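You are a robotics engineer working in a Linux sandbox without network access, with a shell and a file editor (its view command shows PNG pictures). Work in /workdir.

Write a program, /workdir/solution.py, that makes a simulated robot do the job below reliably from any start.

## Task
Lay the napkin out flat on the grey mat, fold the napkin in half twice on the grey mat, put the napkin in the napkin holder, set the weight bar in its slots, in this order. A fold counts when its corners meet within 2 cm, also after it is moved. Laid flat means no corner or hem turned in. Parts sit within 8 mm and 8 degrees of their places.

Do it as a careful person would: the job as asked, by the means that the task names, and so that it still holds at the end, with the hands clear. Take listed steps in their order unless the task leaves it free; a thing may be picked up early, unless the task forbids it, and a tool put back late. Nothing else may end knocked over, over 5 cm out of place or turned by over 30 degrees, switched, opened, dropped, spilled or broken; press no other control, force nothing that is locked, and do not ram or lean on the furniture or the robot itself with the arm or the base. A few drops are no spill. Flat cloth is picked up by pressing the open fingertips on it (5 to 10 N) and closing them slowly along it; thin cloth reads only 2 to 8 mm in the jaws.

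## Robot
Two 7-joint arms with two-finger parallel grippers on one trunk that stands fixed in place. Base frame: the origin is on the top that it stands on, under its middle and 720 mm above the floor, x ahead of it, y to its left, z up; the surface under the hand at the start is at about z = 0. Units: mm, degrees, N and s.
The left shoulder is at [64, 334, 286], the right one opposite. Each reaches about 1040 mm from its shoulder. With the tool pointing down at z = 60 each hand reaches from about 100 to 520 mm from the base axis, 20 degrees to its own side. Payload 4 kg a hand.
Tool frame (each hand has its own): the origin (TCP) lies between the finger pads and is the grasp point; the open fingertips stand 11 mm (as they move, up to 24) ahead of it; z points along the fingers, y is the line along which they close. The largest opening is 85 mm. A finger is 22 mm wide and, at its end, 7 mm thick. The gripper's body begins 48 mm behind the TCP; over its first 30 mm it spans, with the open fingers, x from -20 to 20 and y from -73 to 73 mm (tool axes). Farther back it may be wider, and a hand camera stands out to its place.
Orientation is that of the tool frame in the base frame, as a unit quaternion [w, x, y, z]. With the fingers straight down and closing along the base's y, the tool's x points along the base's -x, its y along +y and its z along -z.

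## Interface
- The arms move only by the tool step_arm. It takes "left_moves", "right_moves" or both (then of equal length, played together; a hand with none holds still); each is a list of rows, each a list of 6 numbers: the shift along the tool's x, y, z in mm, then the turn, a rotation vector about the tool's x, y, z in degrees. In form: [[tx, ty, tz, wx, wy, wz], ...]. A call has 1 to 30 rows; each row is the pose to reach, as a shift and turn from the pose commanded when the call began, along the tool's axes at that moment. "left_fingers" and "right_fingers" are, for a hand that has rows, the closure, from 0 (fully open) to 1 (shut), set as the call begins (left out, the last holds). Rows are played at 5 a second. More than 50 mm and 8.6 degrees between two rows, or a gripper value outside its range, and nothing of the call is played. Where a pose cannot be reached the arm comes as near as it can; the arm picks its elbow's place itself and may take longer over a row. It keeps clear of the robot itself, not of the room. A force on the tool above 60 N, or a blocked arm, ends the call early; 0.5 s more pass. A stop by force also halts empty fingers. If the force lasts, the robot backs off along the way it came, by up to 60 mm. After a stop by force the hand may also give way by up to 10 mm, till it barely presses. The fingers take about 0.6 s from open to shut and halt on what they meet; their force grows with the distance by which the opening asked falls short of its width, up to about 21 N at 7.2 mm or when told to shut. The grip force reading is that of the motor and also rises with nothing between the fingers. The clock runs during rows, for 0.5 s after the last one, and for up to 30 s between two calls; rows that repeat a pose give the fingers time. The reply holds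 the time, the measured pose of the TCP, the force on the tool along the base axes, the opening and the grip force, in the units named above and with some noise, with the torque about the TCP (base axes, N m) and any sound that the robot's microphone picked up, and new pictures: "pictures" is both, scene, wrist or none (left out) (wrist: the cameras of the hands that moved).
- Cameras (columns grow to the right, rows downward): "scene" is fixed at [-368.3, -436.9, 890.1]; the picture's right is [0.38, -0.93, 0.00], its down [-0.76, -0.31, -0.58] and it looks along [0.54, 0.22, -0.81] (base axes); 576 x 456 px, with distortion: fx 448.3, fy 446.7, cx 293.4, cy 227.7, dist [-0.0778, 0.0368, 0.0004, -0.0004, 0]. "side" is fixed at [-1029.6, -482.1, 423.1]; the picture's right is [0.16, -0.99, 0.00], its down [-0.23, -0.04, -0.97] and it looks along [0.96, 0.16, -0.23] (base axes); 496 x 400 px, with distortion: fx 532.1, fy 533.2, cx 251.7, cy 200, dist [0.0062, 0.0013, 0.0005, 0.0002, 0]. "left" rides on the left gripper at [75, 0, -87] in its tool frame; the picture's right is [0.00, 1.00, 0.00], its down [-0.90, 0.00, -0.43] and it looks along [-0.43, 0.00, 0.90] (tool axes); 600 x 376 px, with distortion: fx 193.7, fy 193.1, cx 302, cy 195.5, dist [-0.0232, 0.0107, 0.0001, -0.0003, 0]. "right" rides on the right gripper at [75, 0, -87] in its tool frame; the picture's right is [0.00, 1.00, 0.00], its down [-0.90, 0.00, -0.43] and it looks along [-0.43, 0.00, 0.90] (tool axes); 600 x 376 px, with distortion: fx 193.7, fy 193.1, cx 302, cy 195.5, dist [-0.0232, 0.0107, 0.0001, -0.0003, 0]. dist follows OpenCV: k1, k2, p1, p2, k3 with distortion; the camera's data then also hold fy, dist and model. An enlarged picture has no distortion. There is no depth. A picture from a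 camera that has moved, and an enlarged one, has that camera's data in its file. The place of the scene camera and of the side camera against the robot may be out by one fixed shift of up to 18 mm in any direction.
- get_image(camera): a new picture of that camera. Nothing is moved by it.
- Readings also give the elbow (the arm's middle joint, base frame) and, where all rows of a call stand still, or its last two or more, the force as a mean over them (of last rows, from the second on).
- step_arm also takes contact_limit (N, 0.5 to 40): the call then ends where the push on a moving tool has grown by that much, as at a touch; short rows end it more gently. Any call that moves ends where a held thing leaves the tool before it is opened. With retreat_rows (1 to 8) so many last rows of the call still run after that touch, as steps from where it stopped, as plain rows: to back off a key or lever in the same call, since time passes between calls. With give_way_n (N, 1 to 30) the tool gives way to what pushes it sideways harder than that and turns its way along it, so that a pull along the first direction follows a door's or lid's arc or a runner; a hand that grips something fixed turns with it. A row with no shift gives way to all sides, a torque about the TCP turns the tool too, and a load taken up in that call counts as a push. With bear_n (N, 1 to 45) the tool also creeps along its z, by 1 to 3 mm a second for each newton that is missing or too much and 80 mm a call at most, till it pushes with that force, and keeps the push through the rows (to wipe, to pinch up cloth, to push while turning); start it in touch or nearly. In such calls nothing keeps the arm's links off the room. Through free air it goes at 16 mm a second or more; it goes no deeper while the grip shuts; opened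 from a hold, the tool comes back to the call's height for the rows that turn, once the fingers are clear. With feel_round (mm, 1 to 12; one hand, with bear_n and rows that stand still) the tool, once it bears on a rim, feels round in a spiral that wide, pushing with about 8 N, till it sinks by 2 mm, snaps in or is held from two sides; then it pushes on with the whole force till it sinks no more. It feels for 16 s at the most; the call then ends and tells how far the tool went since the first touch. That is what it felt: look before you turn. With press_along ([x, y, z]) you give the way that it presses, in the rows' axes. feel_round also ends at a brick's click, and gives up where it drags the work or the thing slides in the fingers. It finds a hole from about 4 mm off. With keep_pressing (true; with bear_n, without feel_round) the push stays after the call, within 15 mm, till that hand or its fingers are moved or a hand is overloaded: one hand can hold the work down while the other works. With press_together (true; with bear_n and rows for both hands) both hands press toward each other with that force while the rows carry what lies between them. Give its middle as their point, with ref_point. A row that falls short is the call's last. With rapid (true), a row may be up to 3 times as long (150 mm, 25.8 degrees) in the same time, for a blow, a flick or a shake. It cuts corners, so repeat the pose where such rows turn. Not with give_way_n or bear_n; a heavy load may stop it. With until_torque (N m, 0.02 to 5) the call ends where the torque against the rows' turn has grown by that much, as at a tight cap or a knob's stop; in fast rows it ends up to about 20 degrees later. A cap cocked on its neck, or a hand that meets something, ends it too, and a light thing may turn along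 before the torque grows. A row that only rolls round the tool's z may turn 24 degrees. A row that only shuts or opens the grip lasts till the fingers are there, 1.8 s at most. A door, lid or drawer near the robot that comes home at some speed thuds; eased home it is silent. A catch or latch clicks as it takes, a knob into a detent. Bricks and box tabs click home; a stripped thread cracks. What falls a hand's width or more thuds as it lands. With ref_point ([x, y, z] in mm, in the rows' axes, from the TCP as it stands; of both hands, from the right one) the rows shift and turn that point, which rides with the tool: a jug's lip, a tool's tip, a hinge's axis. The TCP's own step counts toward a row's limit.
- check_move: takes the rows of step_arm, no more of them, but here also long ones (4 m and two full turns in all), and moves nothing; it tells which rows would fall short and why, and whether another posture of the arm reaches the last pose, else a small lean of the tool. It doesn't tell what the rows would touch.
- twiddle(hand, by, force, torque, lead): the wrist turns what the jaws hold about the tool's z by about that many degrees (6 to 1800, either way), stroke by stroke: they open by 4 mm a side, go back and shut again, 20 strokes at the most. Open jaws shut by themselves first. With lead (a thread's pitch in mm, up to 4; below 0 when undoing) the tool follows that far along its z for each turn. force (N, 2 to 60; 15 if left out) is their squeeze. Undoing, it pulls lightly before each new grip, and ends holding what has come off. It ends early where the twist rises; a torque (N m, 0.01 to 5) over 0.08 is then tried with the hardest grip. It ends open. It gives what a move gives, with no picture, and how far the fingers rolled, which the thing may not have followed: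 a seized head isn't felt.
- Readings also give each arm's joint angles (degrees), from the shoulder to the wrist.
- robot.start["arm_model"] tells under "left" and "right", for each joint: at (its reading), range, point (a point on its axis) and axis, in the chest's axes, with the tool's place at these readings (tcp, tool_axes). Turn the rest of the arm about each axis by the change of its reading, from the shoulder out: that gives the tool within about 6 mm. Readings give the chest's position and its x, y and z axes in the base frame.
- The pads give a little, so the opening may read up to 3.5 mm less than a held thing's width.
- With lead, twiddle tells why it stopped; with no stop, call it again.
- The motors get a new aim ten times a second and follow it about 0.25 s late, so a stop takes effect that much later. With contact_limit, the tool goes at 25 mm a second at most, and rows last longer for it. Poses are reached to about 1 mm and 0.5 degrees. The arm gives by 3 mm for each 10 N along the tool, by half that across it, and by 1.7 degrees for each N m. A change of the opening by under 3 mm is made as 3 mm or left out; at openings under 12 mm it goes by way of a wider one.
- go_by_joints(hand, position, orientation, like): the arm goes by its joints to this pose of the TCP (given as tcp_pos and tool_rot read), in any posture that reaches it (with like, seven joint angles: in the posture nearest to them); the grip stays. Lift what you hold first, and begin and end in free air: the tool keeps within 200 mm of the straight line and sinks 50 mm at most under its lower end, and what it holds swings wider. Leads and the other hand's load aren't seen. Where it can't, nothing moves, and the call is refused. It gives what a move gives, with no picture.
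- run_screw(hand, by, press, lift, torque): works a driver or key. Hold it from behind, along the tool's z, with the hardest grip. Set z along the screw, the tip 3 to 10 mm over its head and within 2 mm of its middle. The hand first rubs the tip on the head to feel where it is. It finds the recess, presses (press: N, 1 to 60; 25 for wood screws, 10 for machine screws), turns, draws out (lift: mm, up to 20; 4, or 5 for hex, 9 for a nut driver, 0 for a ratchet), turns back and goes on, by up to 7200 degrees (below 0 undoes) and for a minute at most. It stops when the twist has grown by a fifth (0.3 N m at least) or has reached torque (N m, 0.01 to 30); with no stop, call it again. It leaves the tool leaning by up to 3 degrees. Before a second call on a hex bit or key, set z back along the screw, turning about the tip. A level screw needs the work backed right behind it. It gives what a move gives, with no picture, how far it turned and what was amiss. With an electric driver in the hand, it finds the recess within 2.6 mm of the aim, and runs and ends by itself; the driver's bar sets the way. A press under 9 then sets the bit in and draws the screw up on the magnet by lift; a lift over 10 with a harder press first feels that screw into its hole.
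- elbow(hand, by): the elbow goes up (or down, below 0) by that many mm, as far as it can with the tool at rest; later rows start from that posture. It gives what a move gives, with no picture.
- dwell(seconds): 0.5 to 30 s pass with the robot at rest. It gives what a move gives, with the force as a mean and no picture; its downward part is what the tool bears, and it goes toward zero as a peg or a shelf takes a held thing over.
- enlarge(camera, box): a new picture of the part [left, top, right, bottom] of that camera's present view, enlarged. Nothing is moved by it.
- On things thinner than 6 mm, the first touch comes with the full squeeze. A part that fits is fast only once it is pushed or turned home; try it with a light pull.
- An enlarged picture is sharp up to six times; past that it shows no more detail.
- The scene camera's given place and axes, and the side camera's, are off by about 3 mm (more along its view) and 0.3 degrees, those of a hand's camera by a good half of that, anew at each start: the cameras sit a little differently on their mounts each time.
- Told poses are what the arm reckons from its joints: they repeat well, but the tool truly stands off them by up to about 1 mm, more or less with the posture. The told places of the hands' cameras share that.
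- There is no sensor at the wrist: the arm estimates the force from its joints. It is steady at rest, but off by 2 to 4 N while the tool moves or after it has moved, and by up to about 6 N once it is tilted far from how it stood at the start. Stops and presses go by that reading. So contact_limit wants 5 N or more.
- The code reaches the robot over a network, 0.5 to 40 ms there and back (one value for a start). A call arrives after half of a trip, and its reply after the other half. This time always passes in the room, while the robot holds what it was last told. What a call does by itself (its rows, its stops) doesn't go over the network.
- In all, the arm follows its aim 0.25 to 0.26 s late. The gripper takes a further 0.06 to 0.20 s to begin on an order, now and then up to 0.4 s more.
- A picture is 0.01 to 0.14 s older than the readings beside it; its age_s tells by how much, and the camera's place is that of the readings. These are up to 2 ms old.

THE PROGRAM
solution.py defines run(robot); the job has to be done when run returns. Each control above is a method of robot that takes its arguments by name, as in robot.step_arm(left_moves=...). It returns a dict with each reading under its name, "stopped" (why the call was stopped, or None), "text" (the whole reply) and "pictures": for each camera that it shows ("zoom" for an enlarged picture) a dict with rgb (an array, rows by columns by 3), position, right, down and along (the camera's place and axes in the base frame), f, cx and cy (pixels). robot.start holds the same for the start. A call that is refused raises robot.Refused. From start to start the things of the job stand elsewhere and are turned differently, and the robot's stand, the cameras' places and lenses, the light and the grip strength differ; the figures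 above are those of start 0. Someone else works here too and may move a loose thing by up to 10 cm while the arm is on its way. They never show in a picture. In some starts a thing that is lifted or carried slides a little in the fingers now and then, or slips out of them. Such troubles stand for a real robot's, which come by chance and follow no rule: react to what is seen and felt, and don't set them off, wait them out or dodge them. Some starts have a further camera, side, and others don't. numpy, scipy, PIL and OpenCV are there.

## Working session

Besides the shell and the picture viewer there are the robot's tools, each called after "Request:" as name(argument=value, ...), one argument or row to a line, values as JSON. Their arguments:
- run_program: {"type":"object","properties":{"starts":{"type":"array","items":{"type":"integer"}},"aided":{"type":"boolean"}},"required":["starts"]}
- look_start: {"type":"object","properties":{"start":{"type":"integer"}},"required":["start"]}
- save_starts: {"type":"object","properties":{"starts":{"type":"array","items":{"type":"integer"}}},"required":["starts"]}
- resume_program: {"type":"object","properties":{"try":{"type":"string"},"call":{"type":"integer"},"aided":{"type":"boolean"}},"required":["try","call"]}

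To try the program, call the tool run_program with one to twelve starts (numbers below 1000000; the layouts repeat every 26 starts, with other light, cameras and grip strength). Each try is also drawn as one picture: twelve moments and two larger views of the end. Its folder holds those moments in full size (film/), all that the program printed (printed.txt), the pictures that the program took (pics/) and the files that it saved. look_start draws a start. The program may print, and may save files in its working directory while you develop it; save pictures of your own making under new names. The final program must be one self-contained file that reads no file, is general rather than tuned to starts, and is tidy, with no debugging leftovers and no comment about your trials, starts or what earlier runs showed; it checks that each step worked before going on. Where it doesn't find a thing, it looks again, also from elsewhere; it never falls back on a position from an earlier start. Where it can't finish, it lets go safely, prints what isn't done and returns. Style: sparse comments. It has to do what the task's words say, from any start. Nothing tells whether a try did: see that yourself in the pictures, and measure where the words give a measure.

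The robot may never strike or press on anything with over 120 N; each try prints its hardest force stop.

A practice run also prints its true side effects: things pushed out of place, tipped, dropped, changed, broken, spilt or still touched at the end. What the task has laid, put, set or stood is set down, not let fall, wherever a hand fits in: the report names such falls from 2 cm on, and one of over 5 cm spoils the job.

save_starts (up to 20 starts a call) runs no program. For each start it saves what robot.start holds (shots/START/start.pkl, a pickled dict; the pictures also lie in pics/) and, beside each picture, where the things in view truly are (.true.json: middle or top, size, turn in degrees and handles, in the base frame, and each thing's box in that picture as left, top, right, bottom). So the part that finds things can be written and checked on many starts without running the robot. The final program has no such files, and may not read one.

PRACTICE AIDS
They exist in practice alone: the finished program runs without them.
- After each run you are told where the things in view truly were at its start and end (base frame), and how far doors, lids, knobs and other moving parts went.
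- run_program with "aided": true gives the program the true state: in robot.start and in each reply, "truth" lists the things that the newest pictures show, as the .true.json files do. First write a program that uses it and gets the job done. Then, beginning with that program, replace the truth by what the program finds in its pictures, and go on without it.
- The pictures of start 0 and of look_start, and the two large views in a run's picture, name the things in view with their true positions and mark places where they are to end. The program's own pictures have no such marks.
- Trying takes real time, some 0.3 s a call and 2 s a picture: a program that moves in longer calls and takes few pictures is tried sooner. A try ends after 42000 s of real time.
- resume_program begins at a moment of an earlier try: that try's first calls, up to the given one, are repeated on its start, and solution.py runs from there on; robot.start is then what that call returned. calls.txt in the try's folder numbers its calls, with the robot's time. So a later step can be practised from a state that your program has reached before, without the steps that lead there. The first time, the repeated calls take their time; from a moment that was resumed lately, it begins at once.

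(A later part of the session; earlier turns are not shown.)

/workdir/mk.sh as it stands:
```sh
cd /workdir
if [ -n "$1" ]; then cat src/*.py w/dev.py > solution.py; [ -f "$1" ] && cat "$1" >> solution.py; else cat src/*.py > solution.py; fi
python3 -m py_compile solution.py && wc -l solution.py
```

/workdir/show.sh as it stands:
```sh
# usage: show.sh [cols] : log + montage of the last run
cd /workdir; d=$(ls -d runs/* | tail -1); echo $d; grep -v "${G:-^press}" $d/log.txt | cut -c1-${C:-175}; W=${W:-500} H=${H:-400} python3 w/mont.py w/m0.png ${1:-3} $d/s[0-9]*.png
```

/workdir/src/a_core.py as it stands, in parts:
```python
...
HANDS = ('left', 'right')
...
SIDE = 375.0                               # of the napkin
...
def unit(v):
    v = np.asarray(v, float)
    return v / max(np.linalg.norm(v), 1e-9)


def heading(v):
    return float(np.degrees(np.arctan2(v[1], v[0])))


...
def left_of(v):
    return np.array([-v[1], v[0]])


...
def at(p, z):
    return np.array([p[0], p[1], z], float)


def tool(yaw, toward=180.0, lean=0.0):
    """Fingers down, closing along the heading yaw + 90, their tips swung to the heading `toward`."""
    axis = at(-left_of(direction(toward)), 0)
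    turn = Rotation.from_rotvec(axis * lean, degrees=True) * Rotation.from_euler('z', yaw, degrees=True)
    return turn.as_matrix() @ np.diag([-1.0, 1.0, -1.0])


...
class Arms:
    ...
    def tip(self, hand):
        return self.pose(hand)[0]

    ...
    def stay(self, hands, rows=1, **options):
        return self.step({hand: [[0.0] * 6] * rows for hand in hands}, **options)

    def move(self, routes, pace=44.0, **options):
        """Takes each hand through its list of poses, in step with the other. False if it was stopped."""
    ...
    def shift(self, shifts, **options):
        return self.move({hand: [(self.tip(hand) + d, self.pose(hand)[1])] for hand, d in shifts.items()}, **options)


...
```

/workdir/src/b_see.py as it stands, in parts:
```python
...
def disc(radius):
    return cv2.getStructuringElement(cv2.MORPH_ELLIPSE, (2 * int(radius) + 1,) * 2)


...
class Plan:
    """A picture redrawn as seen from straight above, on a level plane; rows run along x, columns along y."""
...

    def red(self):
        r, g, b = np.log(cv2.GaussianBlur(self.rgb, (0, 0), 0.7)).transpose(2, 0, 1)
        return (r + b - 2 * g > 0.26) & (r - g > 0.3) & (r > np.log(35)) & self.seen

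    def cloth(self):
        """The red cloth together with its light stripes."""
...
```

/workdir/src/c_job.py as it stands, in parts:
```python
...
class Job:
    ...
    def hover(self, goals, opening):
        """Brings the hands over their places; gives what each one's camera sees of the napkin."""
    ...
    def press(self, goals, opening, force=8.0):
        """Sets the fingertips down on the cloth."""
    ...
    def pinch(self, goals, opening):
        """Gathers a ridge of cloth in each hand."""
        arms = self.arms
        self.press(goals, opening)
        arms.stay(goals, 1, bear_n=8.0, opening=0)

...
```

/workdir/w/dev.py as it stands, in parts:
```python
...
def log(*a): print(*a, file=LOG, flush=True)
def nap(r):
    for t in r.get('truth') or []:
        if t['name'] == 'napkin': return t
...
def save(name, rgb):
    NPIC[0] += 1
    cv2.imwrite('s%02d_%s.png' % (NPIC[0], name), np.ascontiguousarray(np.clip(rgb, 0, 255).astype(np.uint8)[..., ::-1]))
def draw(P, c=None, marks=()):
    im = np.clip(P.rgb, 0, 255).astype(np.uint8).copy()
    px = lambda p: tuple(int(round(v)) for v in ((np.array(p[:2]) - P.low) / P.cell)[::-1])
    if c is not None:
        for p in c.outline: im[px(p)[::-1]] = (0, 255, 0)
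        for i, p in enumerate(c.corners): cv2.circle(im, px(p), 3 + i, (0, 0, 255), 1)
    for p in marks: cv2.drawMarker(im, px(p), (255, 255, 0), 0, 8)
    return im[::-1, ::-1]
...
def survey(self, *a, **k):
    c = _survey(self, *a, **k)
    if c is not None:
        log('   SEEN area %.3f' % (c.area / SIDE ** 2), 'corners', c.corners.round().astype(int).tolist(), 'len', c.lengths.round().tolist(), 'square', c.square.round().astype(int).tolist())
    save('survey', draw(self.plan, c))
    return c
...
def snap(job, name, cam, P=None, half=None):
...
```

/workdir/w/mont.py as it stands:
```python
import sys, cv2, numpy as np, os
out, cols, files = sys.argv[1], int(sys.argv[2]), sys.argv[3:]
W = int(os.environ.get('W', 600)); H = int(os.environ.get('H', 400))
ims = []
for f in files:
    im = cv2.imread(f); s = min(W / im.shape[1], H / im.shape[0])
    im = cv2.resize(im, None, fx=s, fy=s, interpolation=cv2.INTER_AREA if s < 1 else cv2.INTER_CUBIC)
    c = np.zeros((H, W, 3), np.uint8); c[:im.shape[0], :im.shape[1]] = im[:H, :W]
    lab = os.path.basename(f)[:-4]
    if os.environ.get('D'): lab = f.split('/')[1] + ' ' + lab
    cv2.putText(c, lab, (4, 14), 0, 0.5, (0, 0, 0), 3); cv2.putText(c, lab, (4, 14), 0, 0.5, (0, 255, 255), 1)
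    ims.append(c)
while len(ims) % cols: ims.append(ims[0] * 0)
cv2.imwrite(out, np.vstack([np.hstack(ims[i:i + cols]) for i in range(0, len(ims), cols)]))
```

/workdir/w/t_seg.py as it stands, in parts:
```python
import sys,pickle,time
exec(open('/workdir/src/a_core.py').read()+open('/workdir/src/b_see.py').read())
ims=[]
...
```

View /workdir/w/m0.png

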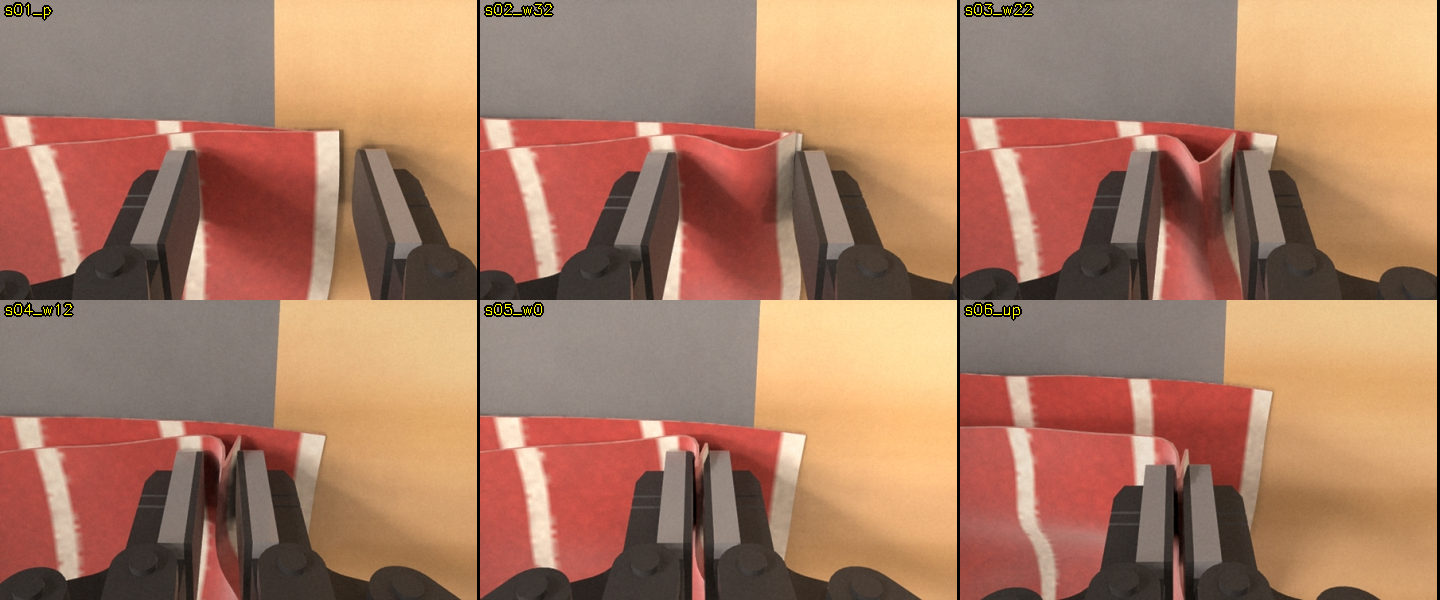

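```bash
cd /workdir
for r in 018 019 020 021 022; do echo == $r; grep -v '^press\|SEEN\|EXTENT' runs/${r}_start12/log.txt | grep -i 'fold\|pinch' | head -9 | sed 's/ F\[[^]]*\]//g; s/ t[0-9.]* r[0-9]*//' | cut -c1-150; done
```

```text
== 018
== 019
== 020
fold1:6          l[312,56,-2] w50.4 r[310,-257,-2] w50.8 | [[127,86,1],[129,-283,1],[431,-287,1],[456,77,2]] 0.83 21.0
fold1:2          l[312,56,-2] w50.8 r[311,-257,-2] w50.4 | [[127,86,1],[130,-284,1],[431,-287,1],[456,77,2]] 0.82 21.0
fold1:1          l[314,56,1] w3.6 r[312,-256,2] w2.4 | [[148,87,1],[159,-288,1],[437,-293,1],[454,77,2]] 0.77 22.0
fold1:2          l[312,57,38] w2.0 r[312,-257,39] w2.4 | [[154,79,1],[169,-290,1],[438,-295,1],[454,77,2]] 0.75 52.0
fold1:12         l[540,57,195] w2.0 r[541,-256,195] w2.4 | [[553,81,25],[551,-284,41],[571,-302,52],[564,71,21]] 0.12 208.0
fold1:6          l[430,56,148] w2.0 r[429,-255,148] w2.4 | [[466,82,1],[446,-288,1],[460,-302,5],[478,74,1]] 0.17 162.0
fold1:10         l[232,55,19] w2.0 r[233,-257,18] w2.4 | [[385,85,1],[376,-290,1],[375,-303,1],[398,76,2]] 0.48 39.0
fold1:1          l[232,56,19] w50.4 r[233,-257,18] w50.0 | [[385,85,1],[375,-289,1],[373,-301,1],[398,76,2]] 0.52 19.0
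== 021
pinch:1          l[307,61,1] w2.4 r[302,-247,1] w2.4 | [[141,92,1],[150,-282,1],[480,-281,1],[476,99,2]] 0.89 17.0
fold1:2          l[305,62,37] w2.0 r[303,-247,38] w2.0 | [[144,87,1],[161,-283,1],[479,-277,1],[464,103,1]] 0.85 52.0
fold1:12         l[539,60,196] w2.0 r[540,-248,195] w2.0 | [[549,90,25],[543,-278,40],[564,-277,10],[558,94,27]] 0.12 210.0
fold1:16         l[241,61,16] w2.0 r[241,-247,16] w2.0 | [[396,94,1],[391,-283,1],[425,-277,1],[407,103,2]] 0.52 41.0
fold1:1          l[241,61,16] w50.8 r[241,-247,16] w49.6 | [[396,94,1],[391,-283,1],[426,-276,1],[408,103,2]] 0.54 17.0
pinch:1          l[332,130,388] w85.2 r[320,-92,2] w3.6 | [[398,79,1],[391,-266,1],[425,-259,1],[410,88,2]] 0.5 34.0
fold2:2          l[332,130,388] w85.2 r[318,-92,38] w3.6 | [[399,69,1],[392,-255,1],[426,-247,1],[411,78,2]] 0.47 55.0
fold2:3          l[332,130,388] w85.2 r[319,-92,120] w3.6 | [[404,3,1],[394,-183,1],[427,-172,1],[417,11,1]] 0.29 135.0
fold2:10         l[332,130,388] w85.2 r[319,39,195] w3.6 | [[391,50,19],[373,54,15],[383,25,13],[399,62,13]] 0.1 209.0
== 022
pinch:1          l[309,62,1] w2.0 r[310,-247,1] w2.0 | [[146,93,1],[147,-283,1],[464,-289,1],[479,91,2]] 0.87 16.0
first_fold:2     l[309,64,37] w2.0 r[309,-246,40] w2.0 | [[154,89,1],[157,-279,1],[465,-284,1],[470,95,2]] 0.82 53.0
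first_fold:11    l[134,60,196] w2.0 r[135,-250,195] w2.0 | [[125,92,44],[108,-273,46],[123,-286,29],[137,89,25]] 0.12 208.0
first_fold:15    l[393,58,15] w2.0 r[391,-250,15] w2.0 | [[244,91,2],[244,-279,2],[230,-289,1],[229,92,1]] 0.48 30.0
first_fold:1     l[393,59,15] w18.0 r[391,-250,15] w18.0 | [[243,91,2],[243,-279,2],[230,-288,1],[229,92,1]] 0.5 30.0
first_fold:4     l[440,59,80] w18.0 r[441,-250,80] w18.0 | [[243,91,2],[242,-279,2],[230,-288,1],[229,92,1]] 0.52 18.0
pinch:1          l[323,-97,1] w2.0 r[421,-560,267] w85.2 | [[242,72,2],[241,-265,2],[231,-285,1],[231,86,1]] 0.5 22.0
second_fold:2    l[322,-96,36] w1.6 r[421,-560,267] w85.2 | [[234,65,2],[236,-255,2],[231,-285,1],[231,88,1]] 0.49 50.0
second_fold:12   l[303,110,196] w1.6 r[421,-560,267] w85.2 | [[271,149,14],[266,114,15],[440,-52,1],[220,147,1]] 0.24 210.0
```

```bash
cd /workdir
cat > w/e1.py <<'E'
def plough(job, hand, x, hem, span, gap, R, sgn, view):
    arms=job.arms; W=span+gap
    goals={hand:(np.array([x,hem+sgn*(gap-W/2)]),R)}
    job.hover(goals,W); job.press(goals,W)
    w=W; k=0
    while w>14:
        n=max(w-10,12); d=(w-n)/2; w=n; k+=1
        arms.move({hand:[(arms.tip(hand)+np.array([0,-sgn*d,0]),R)]},bear_n=8.0,opening=w)
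        if k<4: snap(job,'w%d'%w,hand,view,60)
    arms.stay([hand],1,bear_n=8.0,opening=0)
    snap(job,'w0',hand,view,60)
    arms.shift({hand:(0,0,40)},pace=20)
    snap(job,'up',hand,(view[0],view[1],35),60)
def run(robot):
    job=Job(robot); arms=job.arms
    plough(job,'left',238,96,36,6,tool(0,270,3.0),1,(228,72,5))
E
sh mk.sh w/e1.py
```

```text
543 solution.py
```

Request:
resume_program(
  try="023_start12",
  call=56,
  aided=true,
)

```text
start 12: the program ran to its end; ended at 114 s after 18 calls; force stops 0; side effects: nh napkin is still touched; picture: runs/036_start12/film.png
truly, at the start (base frame, mm): napkin middle [193.0, -150.0, 11.0], its own corners [[129.0, 37.0, 1.0], [25.0, -216.0, 1.0], [153.0, -303.0, 2.0], [294.0, -48.0, 3.0]], 53% lying open; grey mat top [182.0, -180.0, 0.0], turned -90.0 degrees; napkin holder top [100.0, -580.0, 4.0], turned -90.0 degrees; weight bar middle [278.0, -510.0, 17.0], turned 93.0 degrees; napkin holder middle [100.0, -580.0, 21.0], turned -90.0 degrees
truly, at the end (base frame, mm): napkin middle [309.0, -94.0, 5.0], its own corners [[225.0, 67.0, 38.0], [218.0, -274.0, 1.0], [223.0, -283.0, 1.0], [226.0, 90.0, 1.0]], 50% lying open; grey mat top [182.0, -180.0, 0.0], turned -90.0 degrees; napkin holder top [100.0, -580.0, 4.0], turned -90.0 degrees; weight bar middle [278.0, -510.0, 17.0], turned 93.0 degrees; plate rack leaflet middle [404.0, 120.0, -172.0], turned -90.0 degrees; napkin holder middle [100.0, -580.0, 21.0], turned -90.0 degrees
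```

```bash
cd /workdir && W=480 H=300 sh show.sh 3
```

```text
runs/036_start12
hover:12         t101.8 r4 l[239,80,75] F[1,3,2] w42.0 r[421,-559,267] F[-1,0,0] w85.2 | [[224,96,2],[220,-277,1],[225,-286,1],[225,94,1]] 0.52 15.0
plough:1         t105.1 r17 l[237,79,0] F[-1,8,11] w33.2 r[421,-559,267] F[-1,0,0] w85.2 | [[224,94,2],[218,-274,1],[223,-283,1],[225,95,1]] 0.52 14.0
plough:1         t106.3 r26 l[238,72,1] F[0,4,11] w21.2 r[421,-559,267] F[-1,0,0] w85.2 | [[225,82,2],[218,-274,1],[223,-283,1],[226,83,0]] 0.51 15.0
plough:1         t107.6 r34 l[238,66,1] F[1,3,8] w11.2 r[421,-559,267] F[-1,0,0] w85.2 | [[225,69,1],[218,-274,1],[223,-283,1],[227,72,1]] 0.51 17.0
plough:1         t113.2 r72 l[238,66,1] F[1,3,7] w2.4 r[421,-559,267] F[-1,0,0] w85.2 | [[226,66,1],[218,-274,1],[223,-283,1],[226,68,1]] 0.5 19.0
plough:2         t114.1 r79 l[237,67,39] F[-1,2,1] w2.4 r[421,-559,267] F[-1,0,0] w85.2 | [[225,67,38],[218,-274,1],[223,-283,1],[226,90,1]] 0.5 56.0
```

View /workdir/w/m0.png

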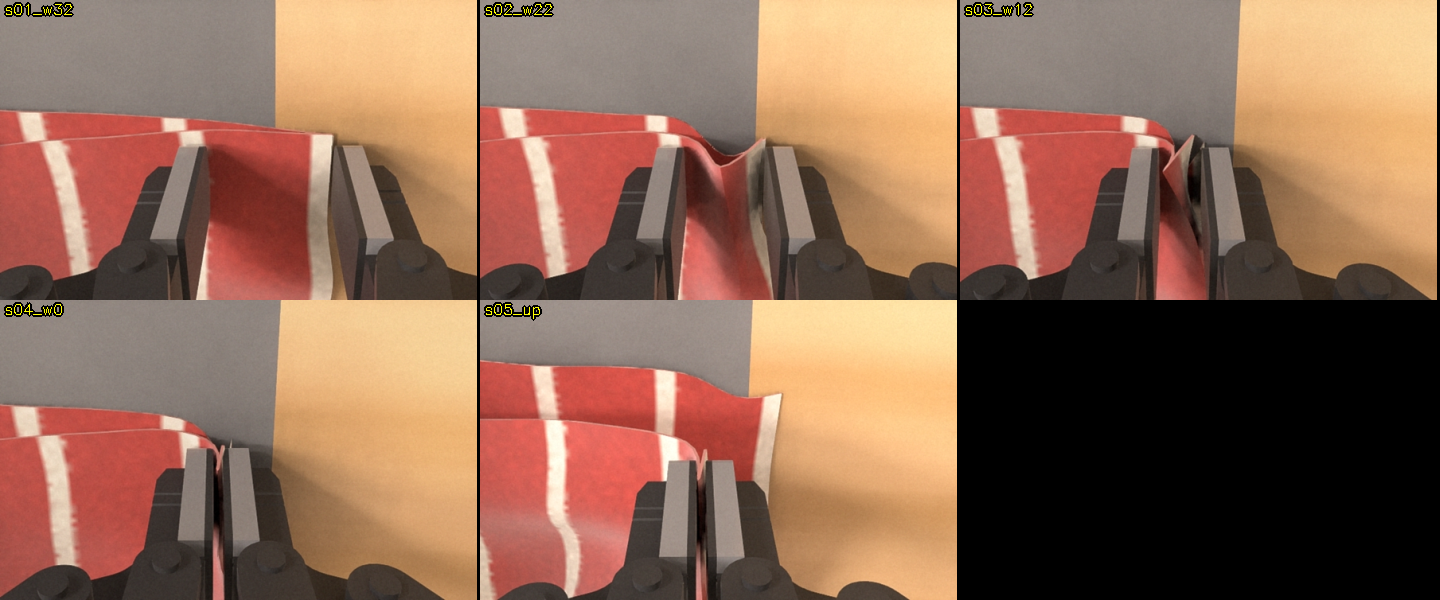

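```bash
cd /workdir
sed -i 's/plough(job,.left.,238,96,36,6,tool(0,270,3.0),1,(228,72,5))/plough(job,"left",236,96,52,6,tool(0,270,2.5),1,(228,60,5))/; s/if k<4: snap/if k>1 and k<5: snap/' w/e1.py && sh mk.sh w/e1.py
```

```text
543 solution.py
```

Request:
resume_program(
  try="023_start12",
  call=56,
  aided=true,
)

```text
start 12: the program ran to its end; ended at 114 s after 21 calls; force stops 0; side effects: nh napkin is still touched; picture: runs/037_start12/film.png
truly, at the start (base frame, mm): napkin middle [193.0, -150.0, 11.0], its own corners [[129.0, 37.0, 1.0], [25.0, -216.0, 1.0], [153.0, -303.0, 2.0], [294.0, -48.0, 3.0]], 53% lying open; grey mat top [182.0, -180.0, 0.0], turned -90.0 degrees; napkin holder top [100.0, -580.0, 4.0], turned -90.0 degrees; weight bar middle [278.0, -510.0, 17.0], turned 93.0 degrees; napkin holder middle [100.0, -580.0, 21.0], turned -90.0 degrees
truly, at the end (base frame, mm): napkin middle [309.0, -94.0, 5.0], its own corners [[225.0, 54.0, 41.0], [217.0, -273.0, 1.0], [222.0, -282.0, 1.0], [224.0, 84.0, 1.0]], 50% lying open; grey mat top [182.0, -180.0, 0.0], turned -90.0 degrees; napkin holder top [100.0, -580.0, 4.0], turned -90.0 degrees; weight bar middle [278.0, -510.0, 17.0], turned 93.0 degrees; plate rack leaflet middle [404.0, 120.0, -172.0], turned -90.0 degrees; napkin holder middle [100.0, -580.0, 21.0], turned -90.0 degrees
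```

```bash
cd /workdir && W=480 H=300 sh show.sh 3
```

```text
runs/037_start12
hover:12         t101.8 r3 l[236,72,75] F[0,2,2] w58.4 r[421,-559,267] F[-1,0,0] w85.2 | [[224,96,2],[220,-277,1],[225,-286,1],[225,94,1]] 0.52 15.0
plough:1         t106.9 r21 l[235,70,-2] F[1,5,12] w49.2 r[421,-559,267] F[-1,0,0] w85.2 | [[224,93,1],[219,-276,1],[224,-285,1],[225,94,1]] 0.52 15.0
plough:1         t108.1 r28 l[236,67,0] F[0,6,16] w38.8 r[421,-559,267] F[-1,0,0] w85.2 | [[224,85,3],[218,-273,1],[222,-282,1],[225,85,1]] 0.51 15.0
plough:1         t109.4 r38 l[235,59,1] F[-2,4,7] w26.4 r[421,-559,267] F[-1,0,0] w85.2 | [[225,71,2],[217,-273,1],[222,-282,1],[226,71,1]] 0.5 17.0
plough:1         t110.7 r48 l[236,53,1] F[1,2,9] w16.4 r[421,-559,267] F[-1,0,0] w85.2 | [[225,60,2],[217,-273,1],[222,-282,1],[226,61,1]] 0.49 18.0
plough:1         t112.0 r58 l[236,50,1] F[1,3,9] w13.2 r[421,-559,267] F[-1,0,0] w85.2 | [[225,56,3],[217,-273,1],[222,-282,1],[226,57,1]] 0.49 18.0
plough:1         t113.0 r65 l[236,50,1] F[0,4,10] w11.6 r[421,-559,267] F[-1,0,0] w85.2 | [[225,55,3],[217,-273,1],[222,-282,1],[226,56,1]] 0.49 18.0
plough:2         t114.1 r72 l[236,50,39] F[-1,2,0] w11.2 r[421,-559,267] F[-1,0,0] w85.2 | [[225,54,41],[217,-273,1],[222,-282,1],[224,84,1]] 0.5 56.0
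```

View /workdir/w/m0.png

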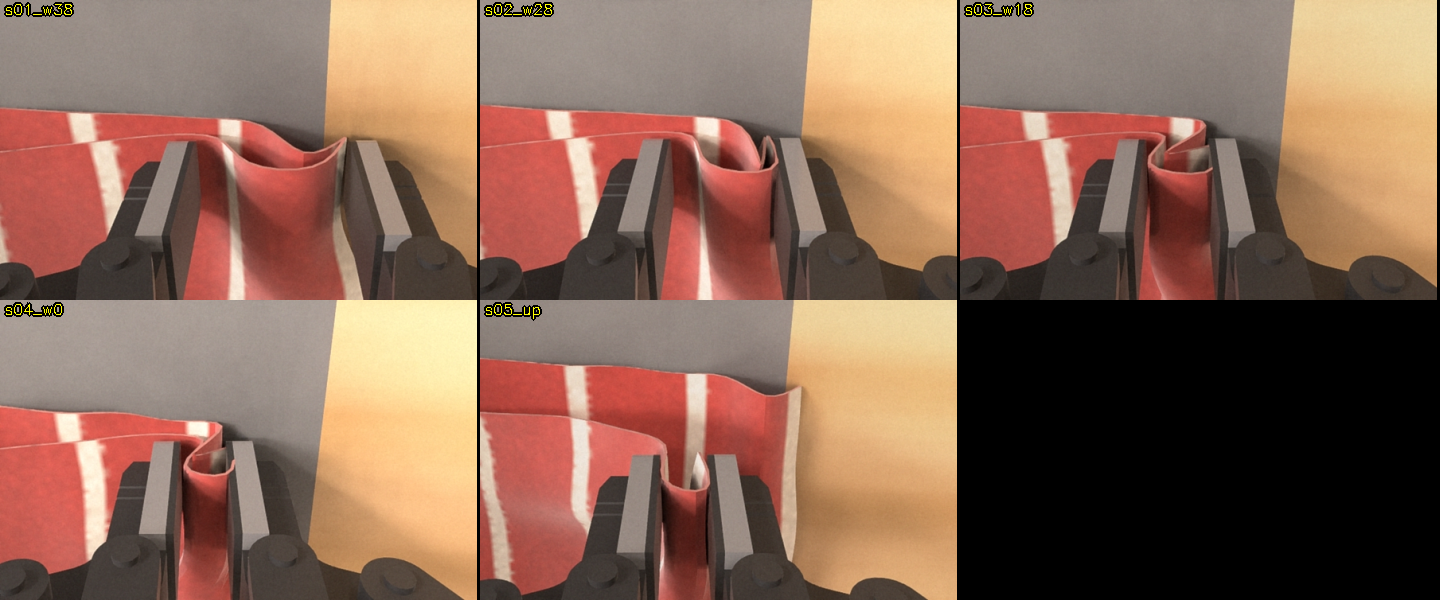

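```bash
cd /workdir
cat > w/e1.py <<'E'
SPAN,GAP,TILT=61,5,2.0
def run(robot):
    job=Job(robot); arms=job.arms; W=SPAN+GAP
    arms.move({'left': [((240, 100, 200), tool(0))],
               'right': [((400, -400, 250), tool(90)), ((400, -280, 200), tool(179))]})
    goals={'left':(np.array([235,95+GAP-W/2]),tool(0,270,TILT)),'right':(np.array([395,90+GAP-W/2]),tool(180,270,TILT))}
    job.hover(goals,W); job.press(goals,W)
    snap(job,'p','left',(228,60,5),70); snap(job,'p','right',(400,60,5),70)
    arms.stay(HANDS,1,bear_n=8.0,opening=0)
    snap(job,'w0','left',(228,60,5),70); snap(job,'w0','right',(400,60,5),70)
    arms.shift({h:(0,-15,45) for h in HANDS},pace=20)
    snap(job,'up','left',(228,50,35),70); snap(job,'up','right',(400,50,35),70)
E
sh mk.sh w/e1.py
```

```text
539 solution.py
```

Request:
resume_program(
  try="023_start12",
  call=56,
  aided=true,
)

```text
start 12: the program ran to its end; ended at 114 s after 19 calls; force stops 0; side effects: nh napkin is still touched; picture: runs/038_start12/film.png
truly, at the start (base frame, mm): napkin middle [193.0, -150.0, 11.0], its own corners [[129.0, 37.0, 1.0], [25.0, -216.0, 1.0], [153.0, -303.0, 2.0], [294.0, -48.0, 3.0]], 53% lying open; grey mat top [182.0, -180.0, 0.0], turned -90.0 degrees; napkin holder top [100.0, -580.0, 4.0], turned -90.0 degrees; weight bar middle [278.0, -510.0, 17.0], turned 93.0 degrees; napkin holder middle [100.0, -580.0, 21.0], turned -90.0 degrees
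truly, at the end (base frame, mm): napkin middle [304.0, -68.0, 13.0], its own corners [[225.0, 52.0, 46.0], [202.0, -232.0, 1.0], [206.0, -241.0, 1.0], [228.0, 52.0, 44.0]], 41% lying open; grey mat top [182.0, -180.0, 0.0], turned -90.0 degrees; napkin holder top [100.0, -580.0, 4.0], turned -90.0 degrees; weight bar middle [278.0, -510.0, 17.0], turned 93.0 degrees; plate rack leaflet middle [404.0, 120.0, -172.0], turned -90.0 degrees
```

```bash
cd /workdir && W=420 H=265 sh show.sh 4
```

```text
runs/038_start12
run:24           t103.4 r4 l[240,99,200] F[1,2,0] w85.2 r[399,-280,200] F[0,2,1] w85.2 | [[224,96,2],[220,-277,1],[225,-286,1],[225,94,1]] 0.52 15.0
hover:9          t105.9 r8 l[234,67,74] F[0,0,1] w66.4 r[396,63,76] F[1,1,-1] w66.4 | [[224,96,2],[220,-277,1],[225,-286,1],[225,94,1]] 0.52 15.0
run:1            t112.9 r50 l[237,66,2] F[3,1,7] w3.2 r[394,63,2] F[-1,0,8] w8.0 | [[227,67,4],[202,-232,1],[206,-241,1],[230,66,1]] 0.44 32.0
run:3            t114.1 r62 l[236,52,44] F[0,2,1] w3.2 r[394,46,44] F[1,1,0] w2.8 | [[225,52,47],[202,-232,1],[206,-241,1],[228,52,44]] 0.41 75.0
```

View /workdir/w/m0.png

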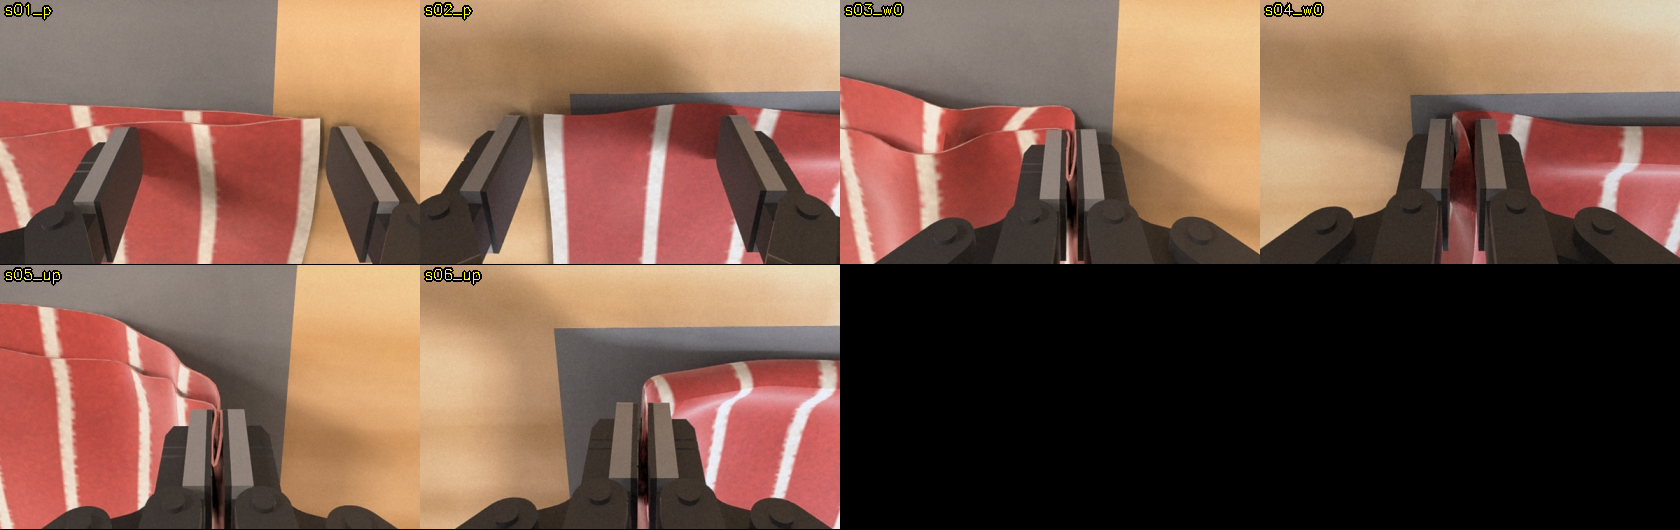

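```bash
cd /workdir && tail -7 runs/038_start12/calls.txt
cat > w/e1.py <<'E'
def run(robot):
    job=Job(robot); arms=job.arms
    X={'left':236.,'right':394.}
    def both(*stations):
        return {hand: [((X[hand], y, z), tool(90 - 90 * side, 90, lean)) for y, z, lean in stations]
                for hand, side in zip(HANDS, (1, -1))}
    arms.move(both((-10,170,0),(10,290,0),(70,340,0)),pace=35)
    snap(job,'hang','scene',(310,70,180),260)
    arms.move(both((45,305,0),(-15,280,0),(-105,200,0),(-205,105,0)),pace=28)
    snap(job,'half','scene',(310,-100,40),200)
    snap(job,'half','left'); snap(job,'half','right')
    c=np.array(nap(arms.now)['own_corners']); F=(c[1]+c[2])/2; dx=F[0]-(c[0][0]+c[3][0])/2
    for h in HANDS: X[h]+=dx
    y=F[1]
    arms.move(both((y-170,105,0),(y-110,70,0),(y-62,14,0)),pace=25)
    snap(job,'down','left',(X['left']-8,y-50,10),90)
    arms.stay(HANDS,1,opening=66)
    snap(job,'open','left',(X['left']-8,y-50,10),90)
    arms.shift({h:(0,0,65) for h in HANDS},pace=25)
    snap(job,'up','left',(X['left']-8,y-50,10),130)
    snap(job,'up','right',(X['right']+8,y-50,10),130)
E
sh mk.sh w/e1.py
```

```text
69 113.0 s get_image
70 113.0 s enlarge
71 114.1 s step_arm
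72 114.1 s get_image
73 114.2 s enlarge
74 114.2 s get_image
75 114.2 s enlarge
548 solution.py
```

Request:
resume_program(
  try="038_start12",
  call=71,
  aided=true,
)

```text
start 12: the program ran to its end; ended at 127 s after 18 calls; force stops 0; side effects: none; picture: runs/039_start12/film.png
truly, at the start (base frame, mm): napkin middle [193.0, -150.0, 11.0], its own corners [[129.0, 37.0, 1.0], [25.0, -216.0, 1.0], [153.0, -303.0, 2.0], [294.0, -48.0, 3.0]], 53% lying open; grey mat top [182.0, -180.0, 0.0], turned -90.0 degrees; napkin holder top [100.0, -580.0, 4.0], turned -90.0 degrees; weight bar middle [278.0, -510.0, 17.0], turned 93.0 degrees; napkin holder middle [100.0, -580.0, 21.0], turned -90.0 degrees
truly, at the end (base frame, mm): napkin middle [312.0, -47.0, 6.0], its own corners [[228.0, 28.0, 11.0], [225.0, 38.0, 1.0], [227.0, 56.0, 1.0], [233.0, 6.0, 3.0]], 26% lying open; grey mat top [182.0, -180.0, 0.0], turned -90.0 degrees; napkin holder top [100.0, -580.0, 4.0], turned -90.0 degrees; weight bar middle [278.0, -510.0, 17.0], turned 93.0 degrees; plate rack leaflet middle [404.0, 120.0, -172.0], turned -90.0 degrees
```

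```bash
cd /workdir && W=420 H=280 sh show.sh 4
```

```text
runs/039_start12
run:11           t116.9 r82 l[237,70,341] F[1,1,2] w3.2 r[394,70,340] F[0,1,0] w2.8 | [[227,71,343],[223,86,27],[221,106,25],[229,70,340]] 0.06 371.0
run:15           t121.7 r119 l[234,-206,104] F[2,2,2] w3.2 r[394,-204,103] F[-1,-1,-2] w2.8 | [[224,-206,106],[225,39,1],[227,56,1],[227,-206,104]] 0.36 134.0
run:10           t124.3 r142 l[235,-13,15] F[1,0,1] w3.2 r[394,-14,14] F[-1,-2,1] w2.8 | [[225,-13,17],[224,38,1],[227,56,1],[228,-13,14]] 0.27 45.0
run:1            t125.6 r151 l[235,-13,15] F[0,0,1] w66.0 r[394,-14,13] F[0,-1,0] w66.0 | [[226,22,12],[225,38,1],[227,56,1],[233,6,3]] 0.26 33.0
run:3            t126.9 r157 l[235,-14,80] F[0,2,2] w66.0 r[395,-14,79] F[0,0,-1] w66.0 | [[228,28,11],[225,38,1],[227,56,1],[233,6,3]] 0.26 33.0
```

View /workdir/w/m0.png

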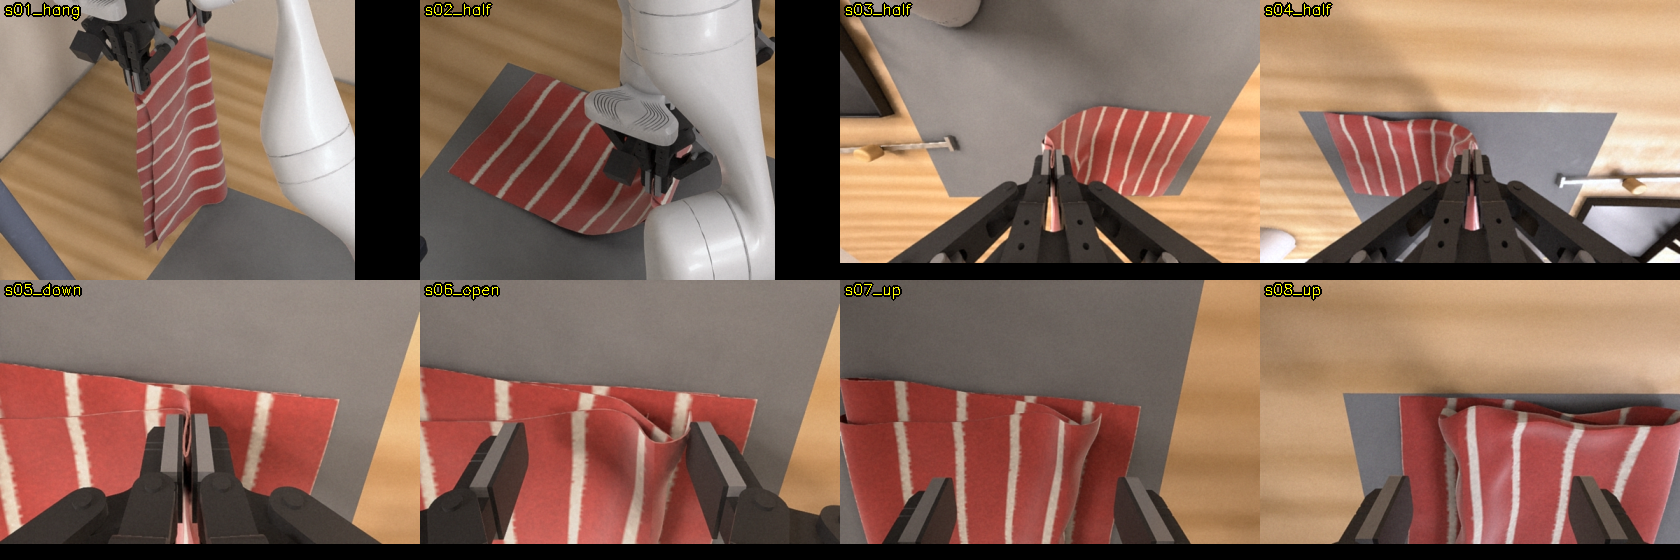

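```bash
cd /workdir
python3 - <<'E'
import json,glob,numpy as np
for s in range(26):
    f=glob.glob('/workdir/shots/%d/**/*scene*.true.json'%s,recursive=True)[0]
    T=json.load(open(f)); T=T if isinstance(T,list) else T.get('things',T)
    o=[s]
    for t in T:
        if t['name']=='weight bar':
            m=np.array(t['middle']); a=np.radians(t['turn_degrees'] if 'turn_degrees' in t else t.get('turn',0)); d=np.array([np.cos(a),np.sin(a)])*128
            e=sorted([m[:2]+d,m[:2]-d],key=lambda p:-p[1]); o.append([np.round(p).astype(int).tolist() for p in e])
    print(o,end=' ')
print([k for k in T[0]])
E
python3 - <<'E'
s=open('/workdir/src/b_see.py').read()
s=s.replace('''    def red(self):''','''    def corner(self, mask, guess, outward, reach=45.0):
        """The mask's corner near a guess and the directions of its two hems, the clockwise one first."""
        contours, _ = cv2.findContours(mask.astype(np.uint8), cv2.RETR_EXTERNAL, cv2.CHAIN_APPROX_NONE)
        points = np.concatenate([np.zeros((0, 2))] + [c[:, 0, ::-1] for c in contours if len(c) > 80])
        points = points * self.cell + self.low
        near = points[np.linalg.norm(points - guess, axis=1) < reach]
        if len(near) < 20:
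            return None
        tip = near[np.argmax(near @ outward)]
        away = np.linalg.norm(points - tip, axis=1)
        lines = []
        for side in (1, -1):
            hem = points[(away > 7) & (away < 36) & (side * (points - tip) @ left_of(outward) > 0)]
            if len(hem) < 10:
                return None
            line = cv2.fitLine(hem.astype(np.float32), cv2.DIST_HUBER, 1.0, 0.01, 0.01)[:, 0].astype(float)
            lines.append((line[2:], line[:2] * np.sign(line[:2] @ (line[2:] - tip))))
        (a, u), (b, v) = lines
        if abs(u @ v) > 0.6:
            return None
        crossing = a + np.linalg.solve(np.array([u, -v]).T, b - a)[0] * u
        return (crossing if np.linalg.norm(crossing - tip) < 8 else tip), u, v

    def red(self):''')
open('/workdir/src/b_see.py','w').write(s)
d=open('/workdir/w/dev.py').read()
d+='''_corner = Plan.corner
def corner(self, mask, guess, outward, *a, **k):
    r = _corner(self, mask, guess, outward, *a, **k)
    log('   CORNER', np.round(guess), None if r is None else (r[0].round(1).tolist(), round(heading(r[1])), round(heading(r[2]))))
    im = draw(self, None, [] if r is None else [r[0]]).copy(); e = (mask & ~(cv2.erode(mask.astype(np.uint8), disc(1)) > 0))[::-1, ::-1]; im[e] = (0, 255, 0)
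    c = (np.array(im.shape[:2]) - (np.array(guess) - self.low) / self.cell).astype(int); h = int(90 / self.cell)
    save('corner', im[max(0, c[0] - h):c[0] + h, max(0, c[1] - h):c[1] + h])
    return r
Plan.corner = corner
'''
open('/workdir/w/dev.py','w').write(d)
E
cat > w/e1.py <<'E'
def see_corner(job, hand, guess, outward):
    plan=Plan(job.arms.now['pictures'][hand], guess-110, guess+110, 1.5, 0.75)
    return plan.corner(plan.cloth(), guess, unit(outward))
def run(robot):
    job=Job(robot); arms=job.arms
    c=job.survey().square
    SPAN,GAP,INSET=30,6,9; W=SPAN+GAP
    sides={'left':1,'right':-1}; C={'left':c[3],'right':c[2]}
    goal=lambda h:(C[h]+np.array([GAP-W/2,-sides[h]*INSET]),tool(90,180,1.5))
    job.hover({h:goal(h) for h in HANDS},W)
    for h in HANDS: C[h]=see_corner(job,h,C[h],(1,sides[h]))[0]
    job.pinch({h:goal(h) for h in HANDS},W)
    snap(job,'grip','right',at(arms.tip('right'),5),60)
    half=SIDE/2-INSET; mid=-112
    def both(*stations):
        return {h:[((x,mid+sides[h]*half,z),tool(90,180,lean)) for x,z,lean in stations] for h in HANDS}
    arms.shift({h:(-10,0,40) for h in HANDS},pace=20)
    arms.move(both((400,170,0),(400,300,0),(435,372,0)),pace=35)
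    snap(job,'hang','scene',(430,-110,180),260)
    arms.move(both((410,337,0),(350,312,0),(260,232,12),(170,140,24)),pace=28)
    arms.move(both((230,150,12),(290,110,0)),pace=28,pictures='wrist')
    F={h:see_corner(job,h,np.array([405.,mid+sides[h]*SIDE/2]),(1,sides[h]))[0] for h in HANDS}
    arms.move({h:[(at(F[h]+np.array([dx,-sides[h]*INSET]),z),tool(90)) for dx,z in ((-60,55),(-31,12))] for h in HANDS},pace=22)
    snap(job,'down','right',at(F['right'],5),70)
    arms.stay(HANDS,1,opening=60)
    arms.shift({h:(0,0,65) for h in HANDS},pace=25)
    snap(job,'up','left',at(F['left'],5),70); snap(job,'up','right',at(F['right'],5),70)
    job.survey()
E
sh mk.sh w/e1.py
```

```text
587 solution.pyTraceback (most recent call last):
  File "<stdin>", line 8, in <module>
KeyError: 'middle'
```

Request:
resume_program(
  try="017_start12",
  call=33,
  aided=true,
)

```text
start 12: the program ran to its end; ended at 85 s after 25 calls; force stops 0; side effects: none; picture: runs/040_start12/film.png
truly, at the start (base frame, mm): napkin middle [193.0, -150.0, 11.0], its own corners [[129.0, 37.0, 1.0], [25.0, -216.0, 1.0], [153.0, -303.0, 2.0], [294.0, -48.0, 3.0]], 53% lying open; grey mat top [182.0, -180.0, 0.0], turned -90.0 degrees; napkin holder top [100.0, -580.0, 4.0], turned -90.0 degrees; weight bar middle [278.0, -510.0, 17.0], turned 93.0 degrees; napkin holder middle [100.0, -580.0, 21.0], turned -90.0 degrees
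truly, at the end (base frame, mm): napkin middle [317.0, -112.0, 2.0], its own corners [[414.0, 74.0, 1.0], [405.0, -298.0, 1.0], [389.0, -293.0, 11.0], [400.0, 73.0, 3.0]], 51% lying open; grey mat top [182.0, -180.0, 0.0], turned -90.0 degrees; napkin holder top [100.0, -580.0, 4.0], turned -90.0 degrees; weight bar middle [278.0, -510.0, 17.0], turned 93.0 degrees; napkin holder middle [100.0, -580.0, 21.0], turned -90.0 degrees
```

```bash
cd /workdir && W=400 H=280 sh show.sh 4
```

```text
runs/040_start12
survey:1         t60.5 r2 l[330,131,387] F[-1,1,0] w85.2 r[421,-559,269] F[0,0,-1] w84.8 | [[48,83,1],[54,-284,1],[423,-286,1],[426,91,2]] 0.99 8.0
   SEEN area 0.977 corners [[50, 80], [56, -284], [419, -282], [420, 91]] len [365.0, 363.0, 374.0, 371.0] square [[44, 84], [46, -285], [421, -286], [423, 92]]
hover:12         t63.7 r11 l[411,83,75] F[0,2,2] w36.4 r[408,-277,75] F[0,-1,0] w36.0 | [[48,83,1],[54,-284,1],[423,-286,1],[426,91,2]] 0.99 8.0
   CORNER [423.  92.] ([425.2, 92.0], -174, -88)
   CORNER [ 421. -286.] ([425.8, -287.8], 88, 176)
pinch:1          t67.0 r19 l[413,82,1] F[-1,2,9] w2.0 r[414,-279,1] F[-1,1,9] w1.6 | [[67,89,1],[66,-283,1],[412,-284,0],[413,88,0]] 0.96 15.0
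run:3            t68.3 r25 l[402,84,38] F[0,2,0] w2.0 r[403,-279,39] F[-2,0,0] w1.6 | [[67,89,1],[66,-283,1],[402,-284,38],[403,89,37]] 0.91 53.0
run:11           t71.0 r35 l[436,66,372] F[1,2,0] w2.0 r[435,-290,372] F[-1,0,0] w1.6 | [[452,75,25],[465,-292,28],[435,-296,371],[436,71,371]] 0.11 385.0
run:15           t75.3 r51 l[171,66,139] F[0,1,2] w2.0 r[171,-292,140] F[-2,1,0] w1.6 | [[412,74,1],[403,-298,1],[170,-296,140],[171,71,138]] 0.66 153.0
run:6            t77.1 r58 l[290,67,109] F[-2,1,0] w2.0 r[290,-291,110] F[-3,-1,-1] w1.6 | [[412,74,1],[403,-298,1],[289,-295,109],[291,72,109]] 0.52 124.0
   CORNER [405.  76.] ([410.5, 75.4], 178, -92)
   CORNER [ 405. -300.] ([413.9, -298.5], 91, 174)
run:7            t79.8 r71 l[379,67,13] F[0,-1,2] w2.0 r[382,-289,12] F[-1,0,0] w1.6 | [[414,74,1],[405,-297,1],[381,-294,11],[380,73,12]] 0.5 27.0
run:1            t81.2 r75 l[379,67,13] F[0,-1,2] w60.0 r[382,-289,12] F[-1,0,0] w60.0 | [[414,74,1],[405,-298,1],[389,-293,11],[400,73,3]] 0.51 15.0
run:3            t82.4 r76 l[379,67,78] F[0,0,0] w60.0 r[382,-289,77] F[-1,-1,2] w60.0 | [[414,74,1],[405,-298,1],[389,-293,11],[400,73,3]] 0.51 15.0
survey:12        t85.4 r79 l[330,131,388] F[-2,1,0] w85.2 r[422,-561,268] F[-2,-1,-1] w85.2 | [[414,74,1],[405,-298,1],[389,-293,11],[400,73,3]] 0.51 15.0
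   SEEN area 0.492 corners [[226, 73], [220, -299], [406, -287], [412, 72]] len [372.0, 186.0, 359.0, 186.0] square [[229, 78], [218, -308], [407, -293], [410, 76]]
```

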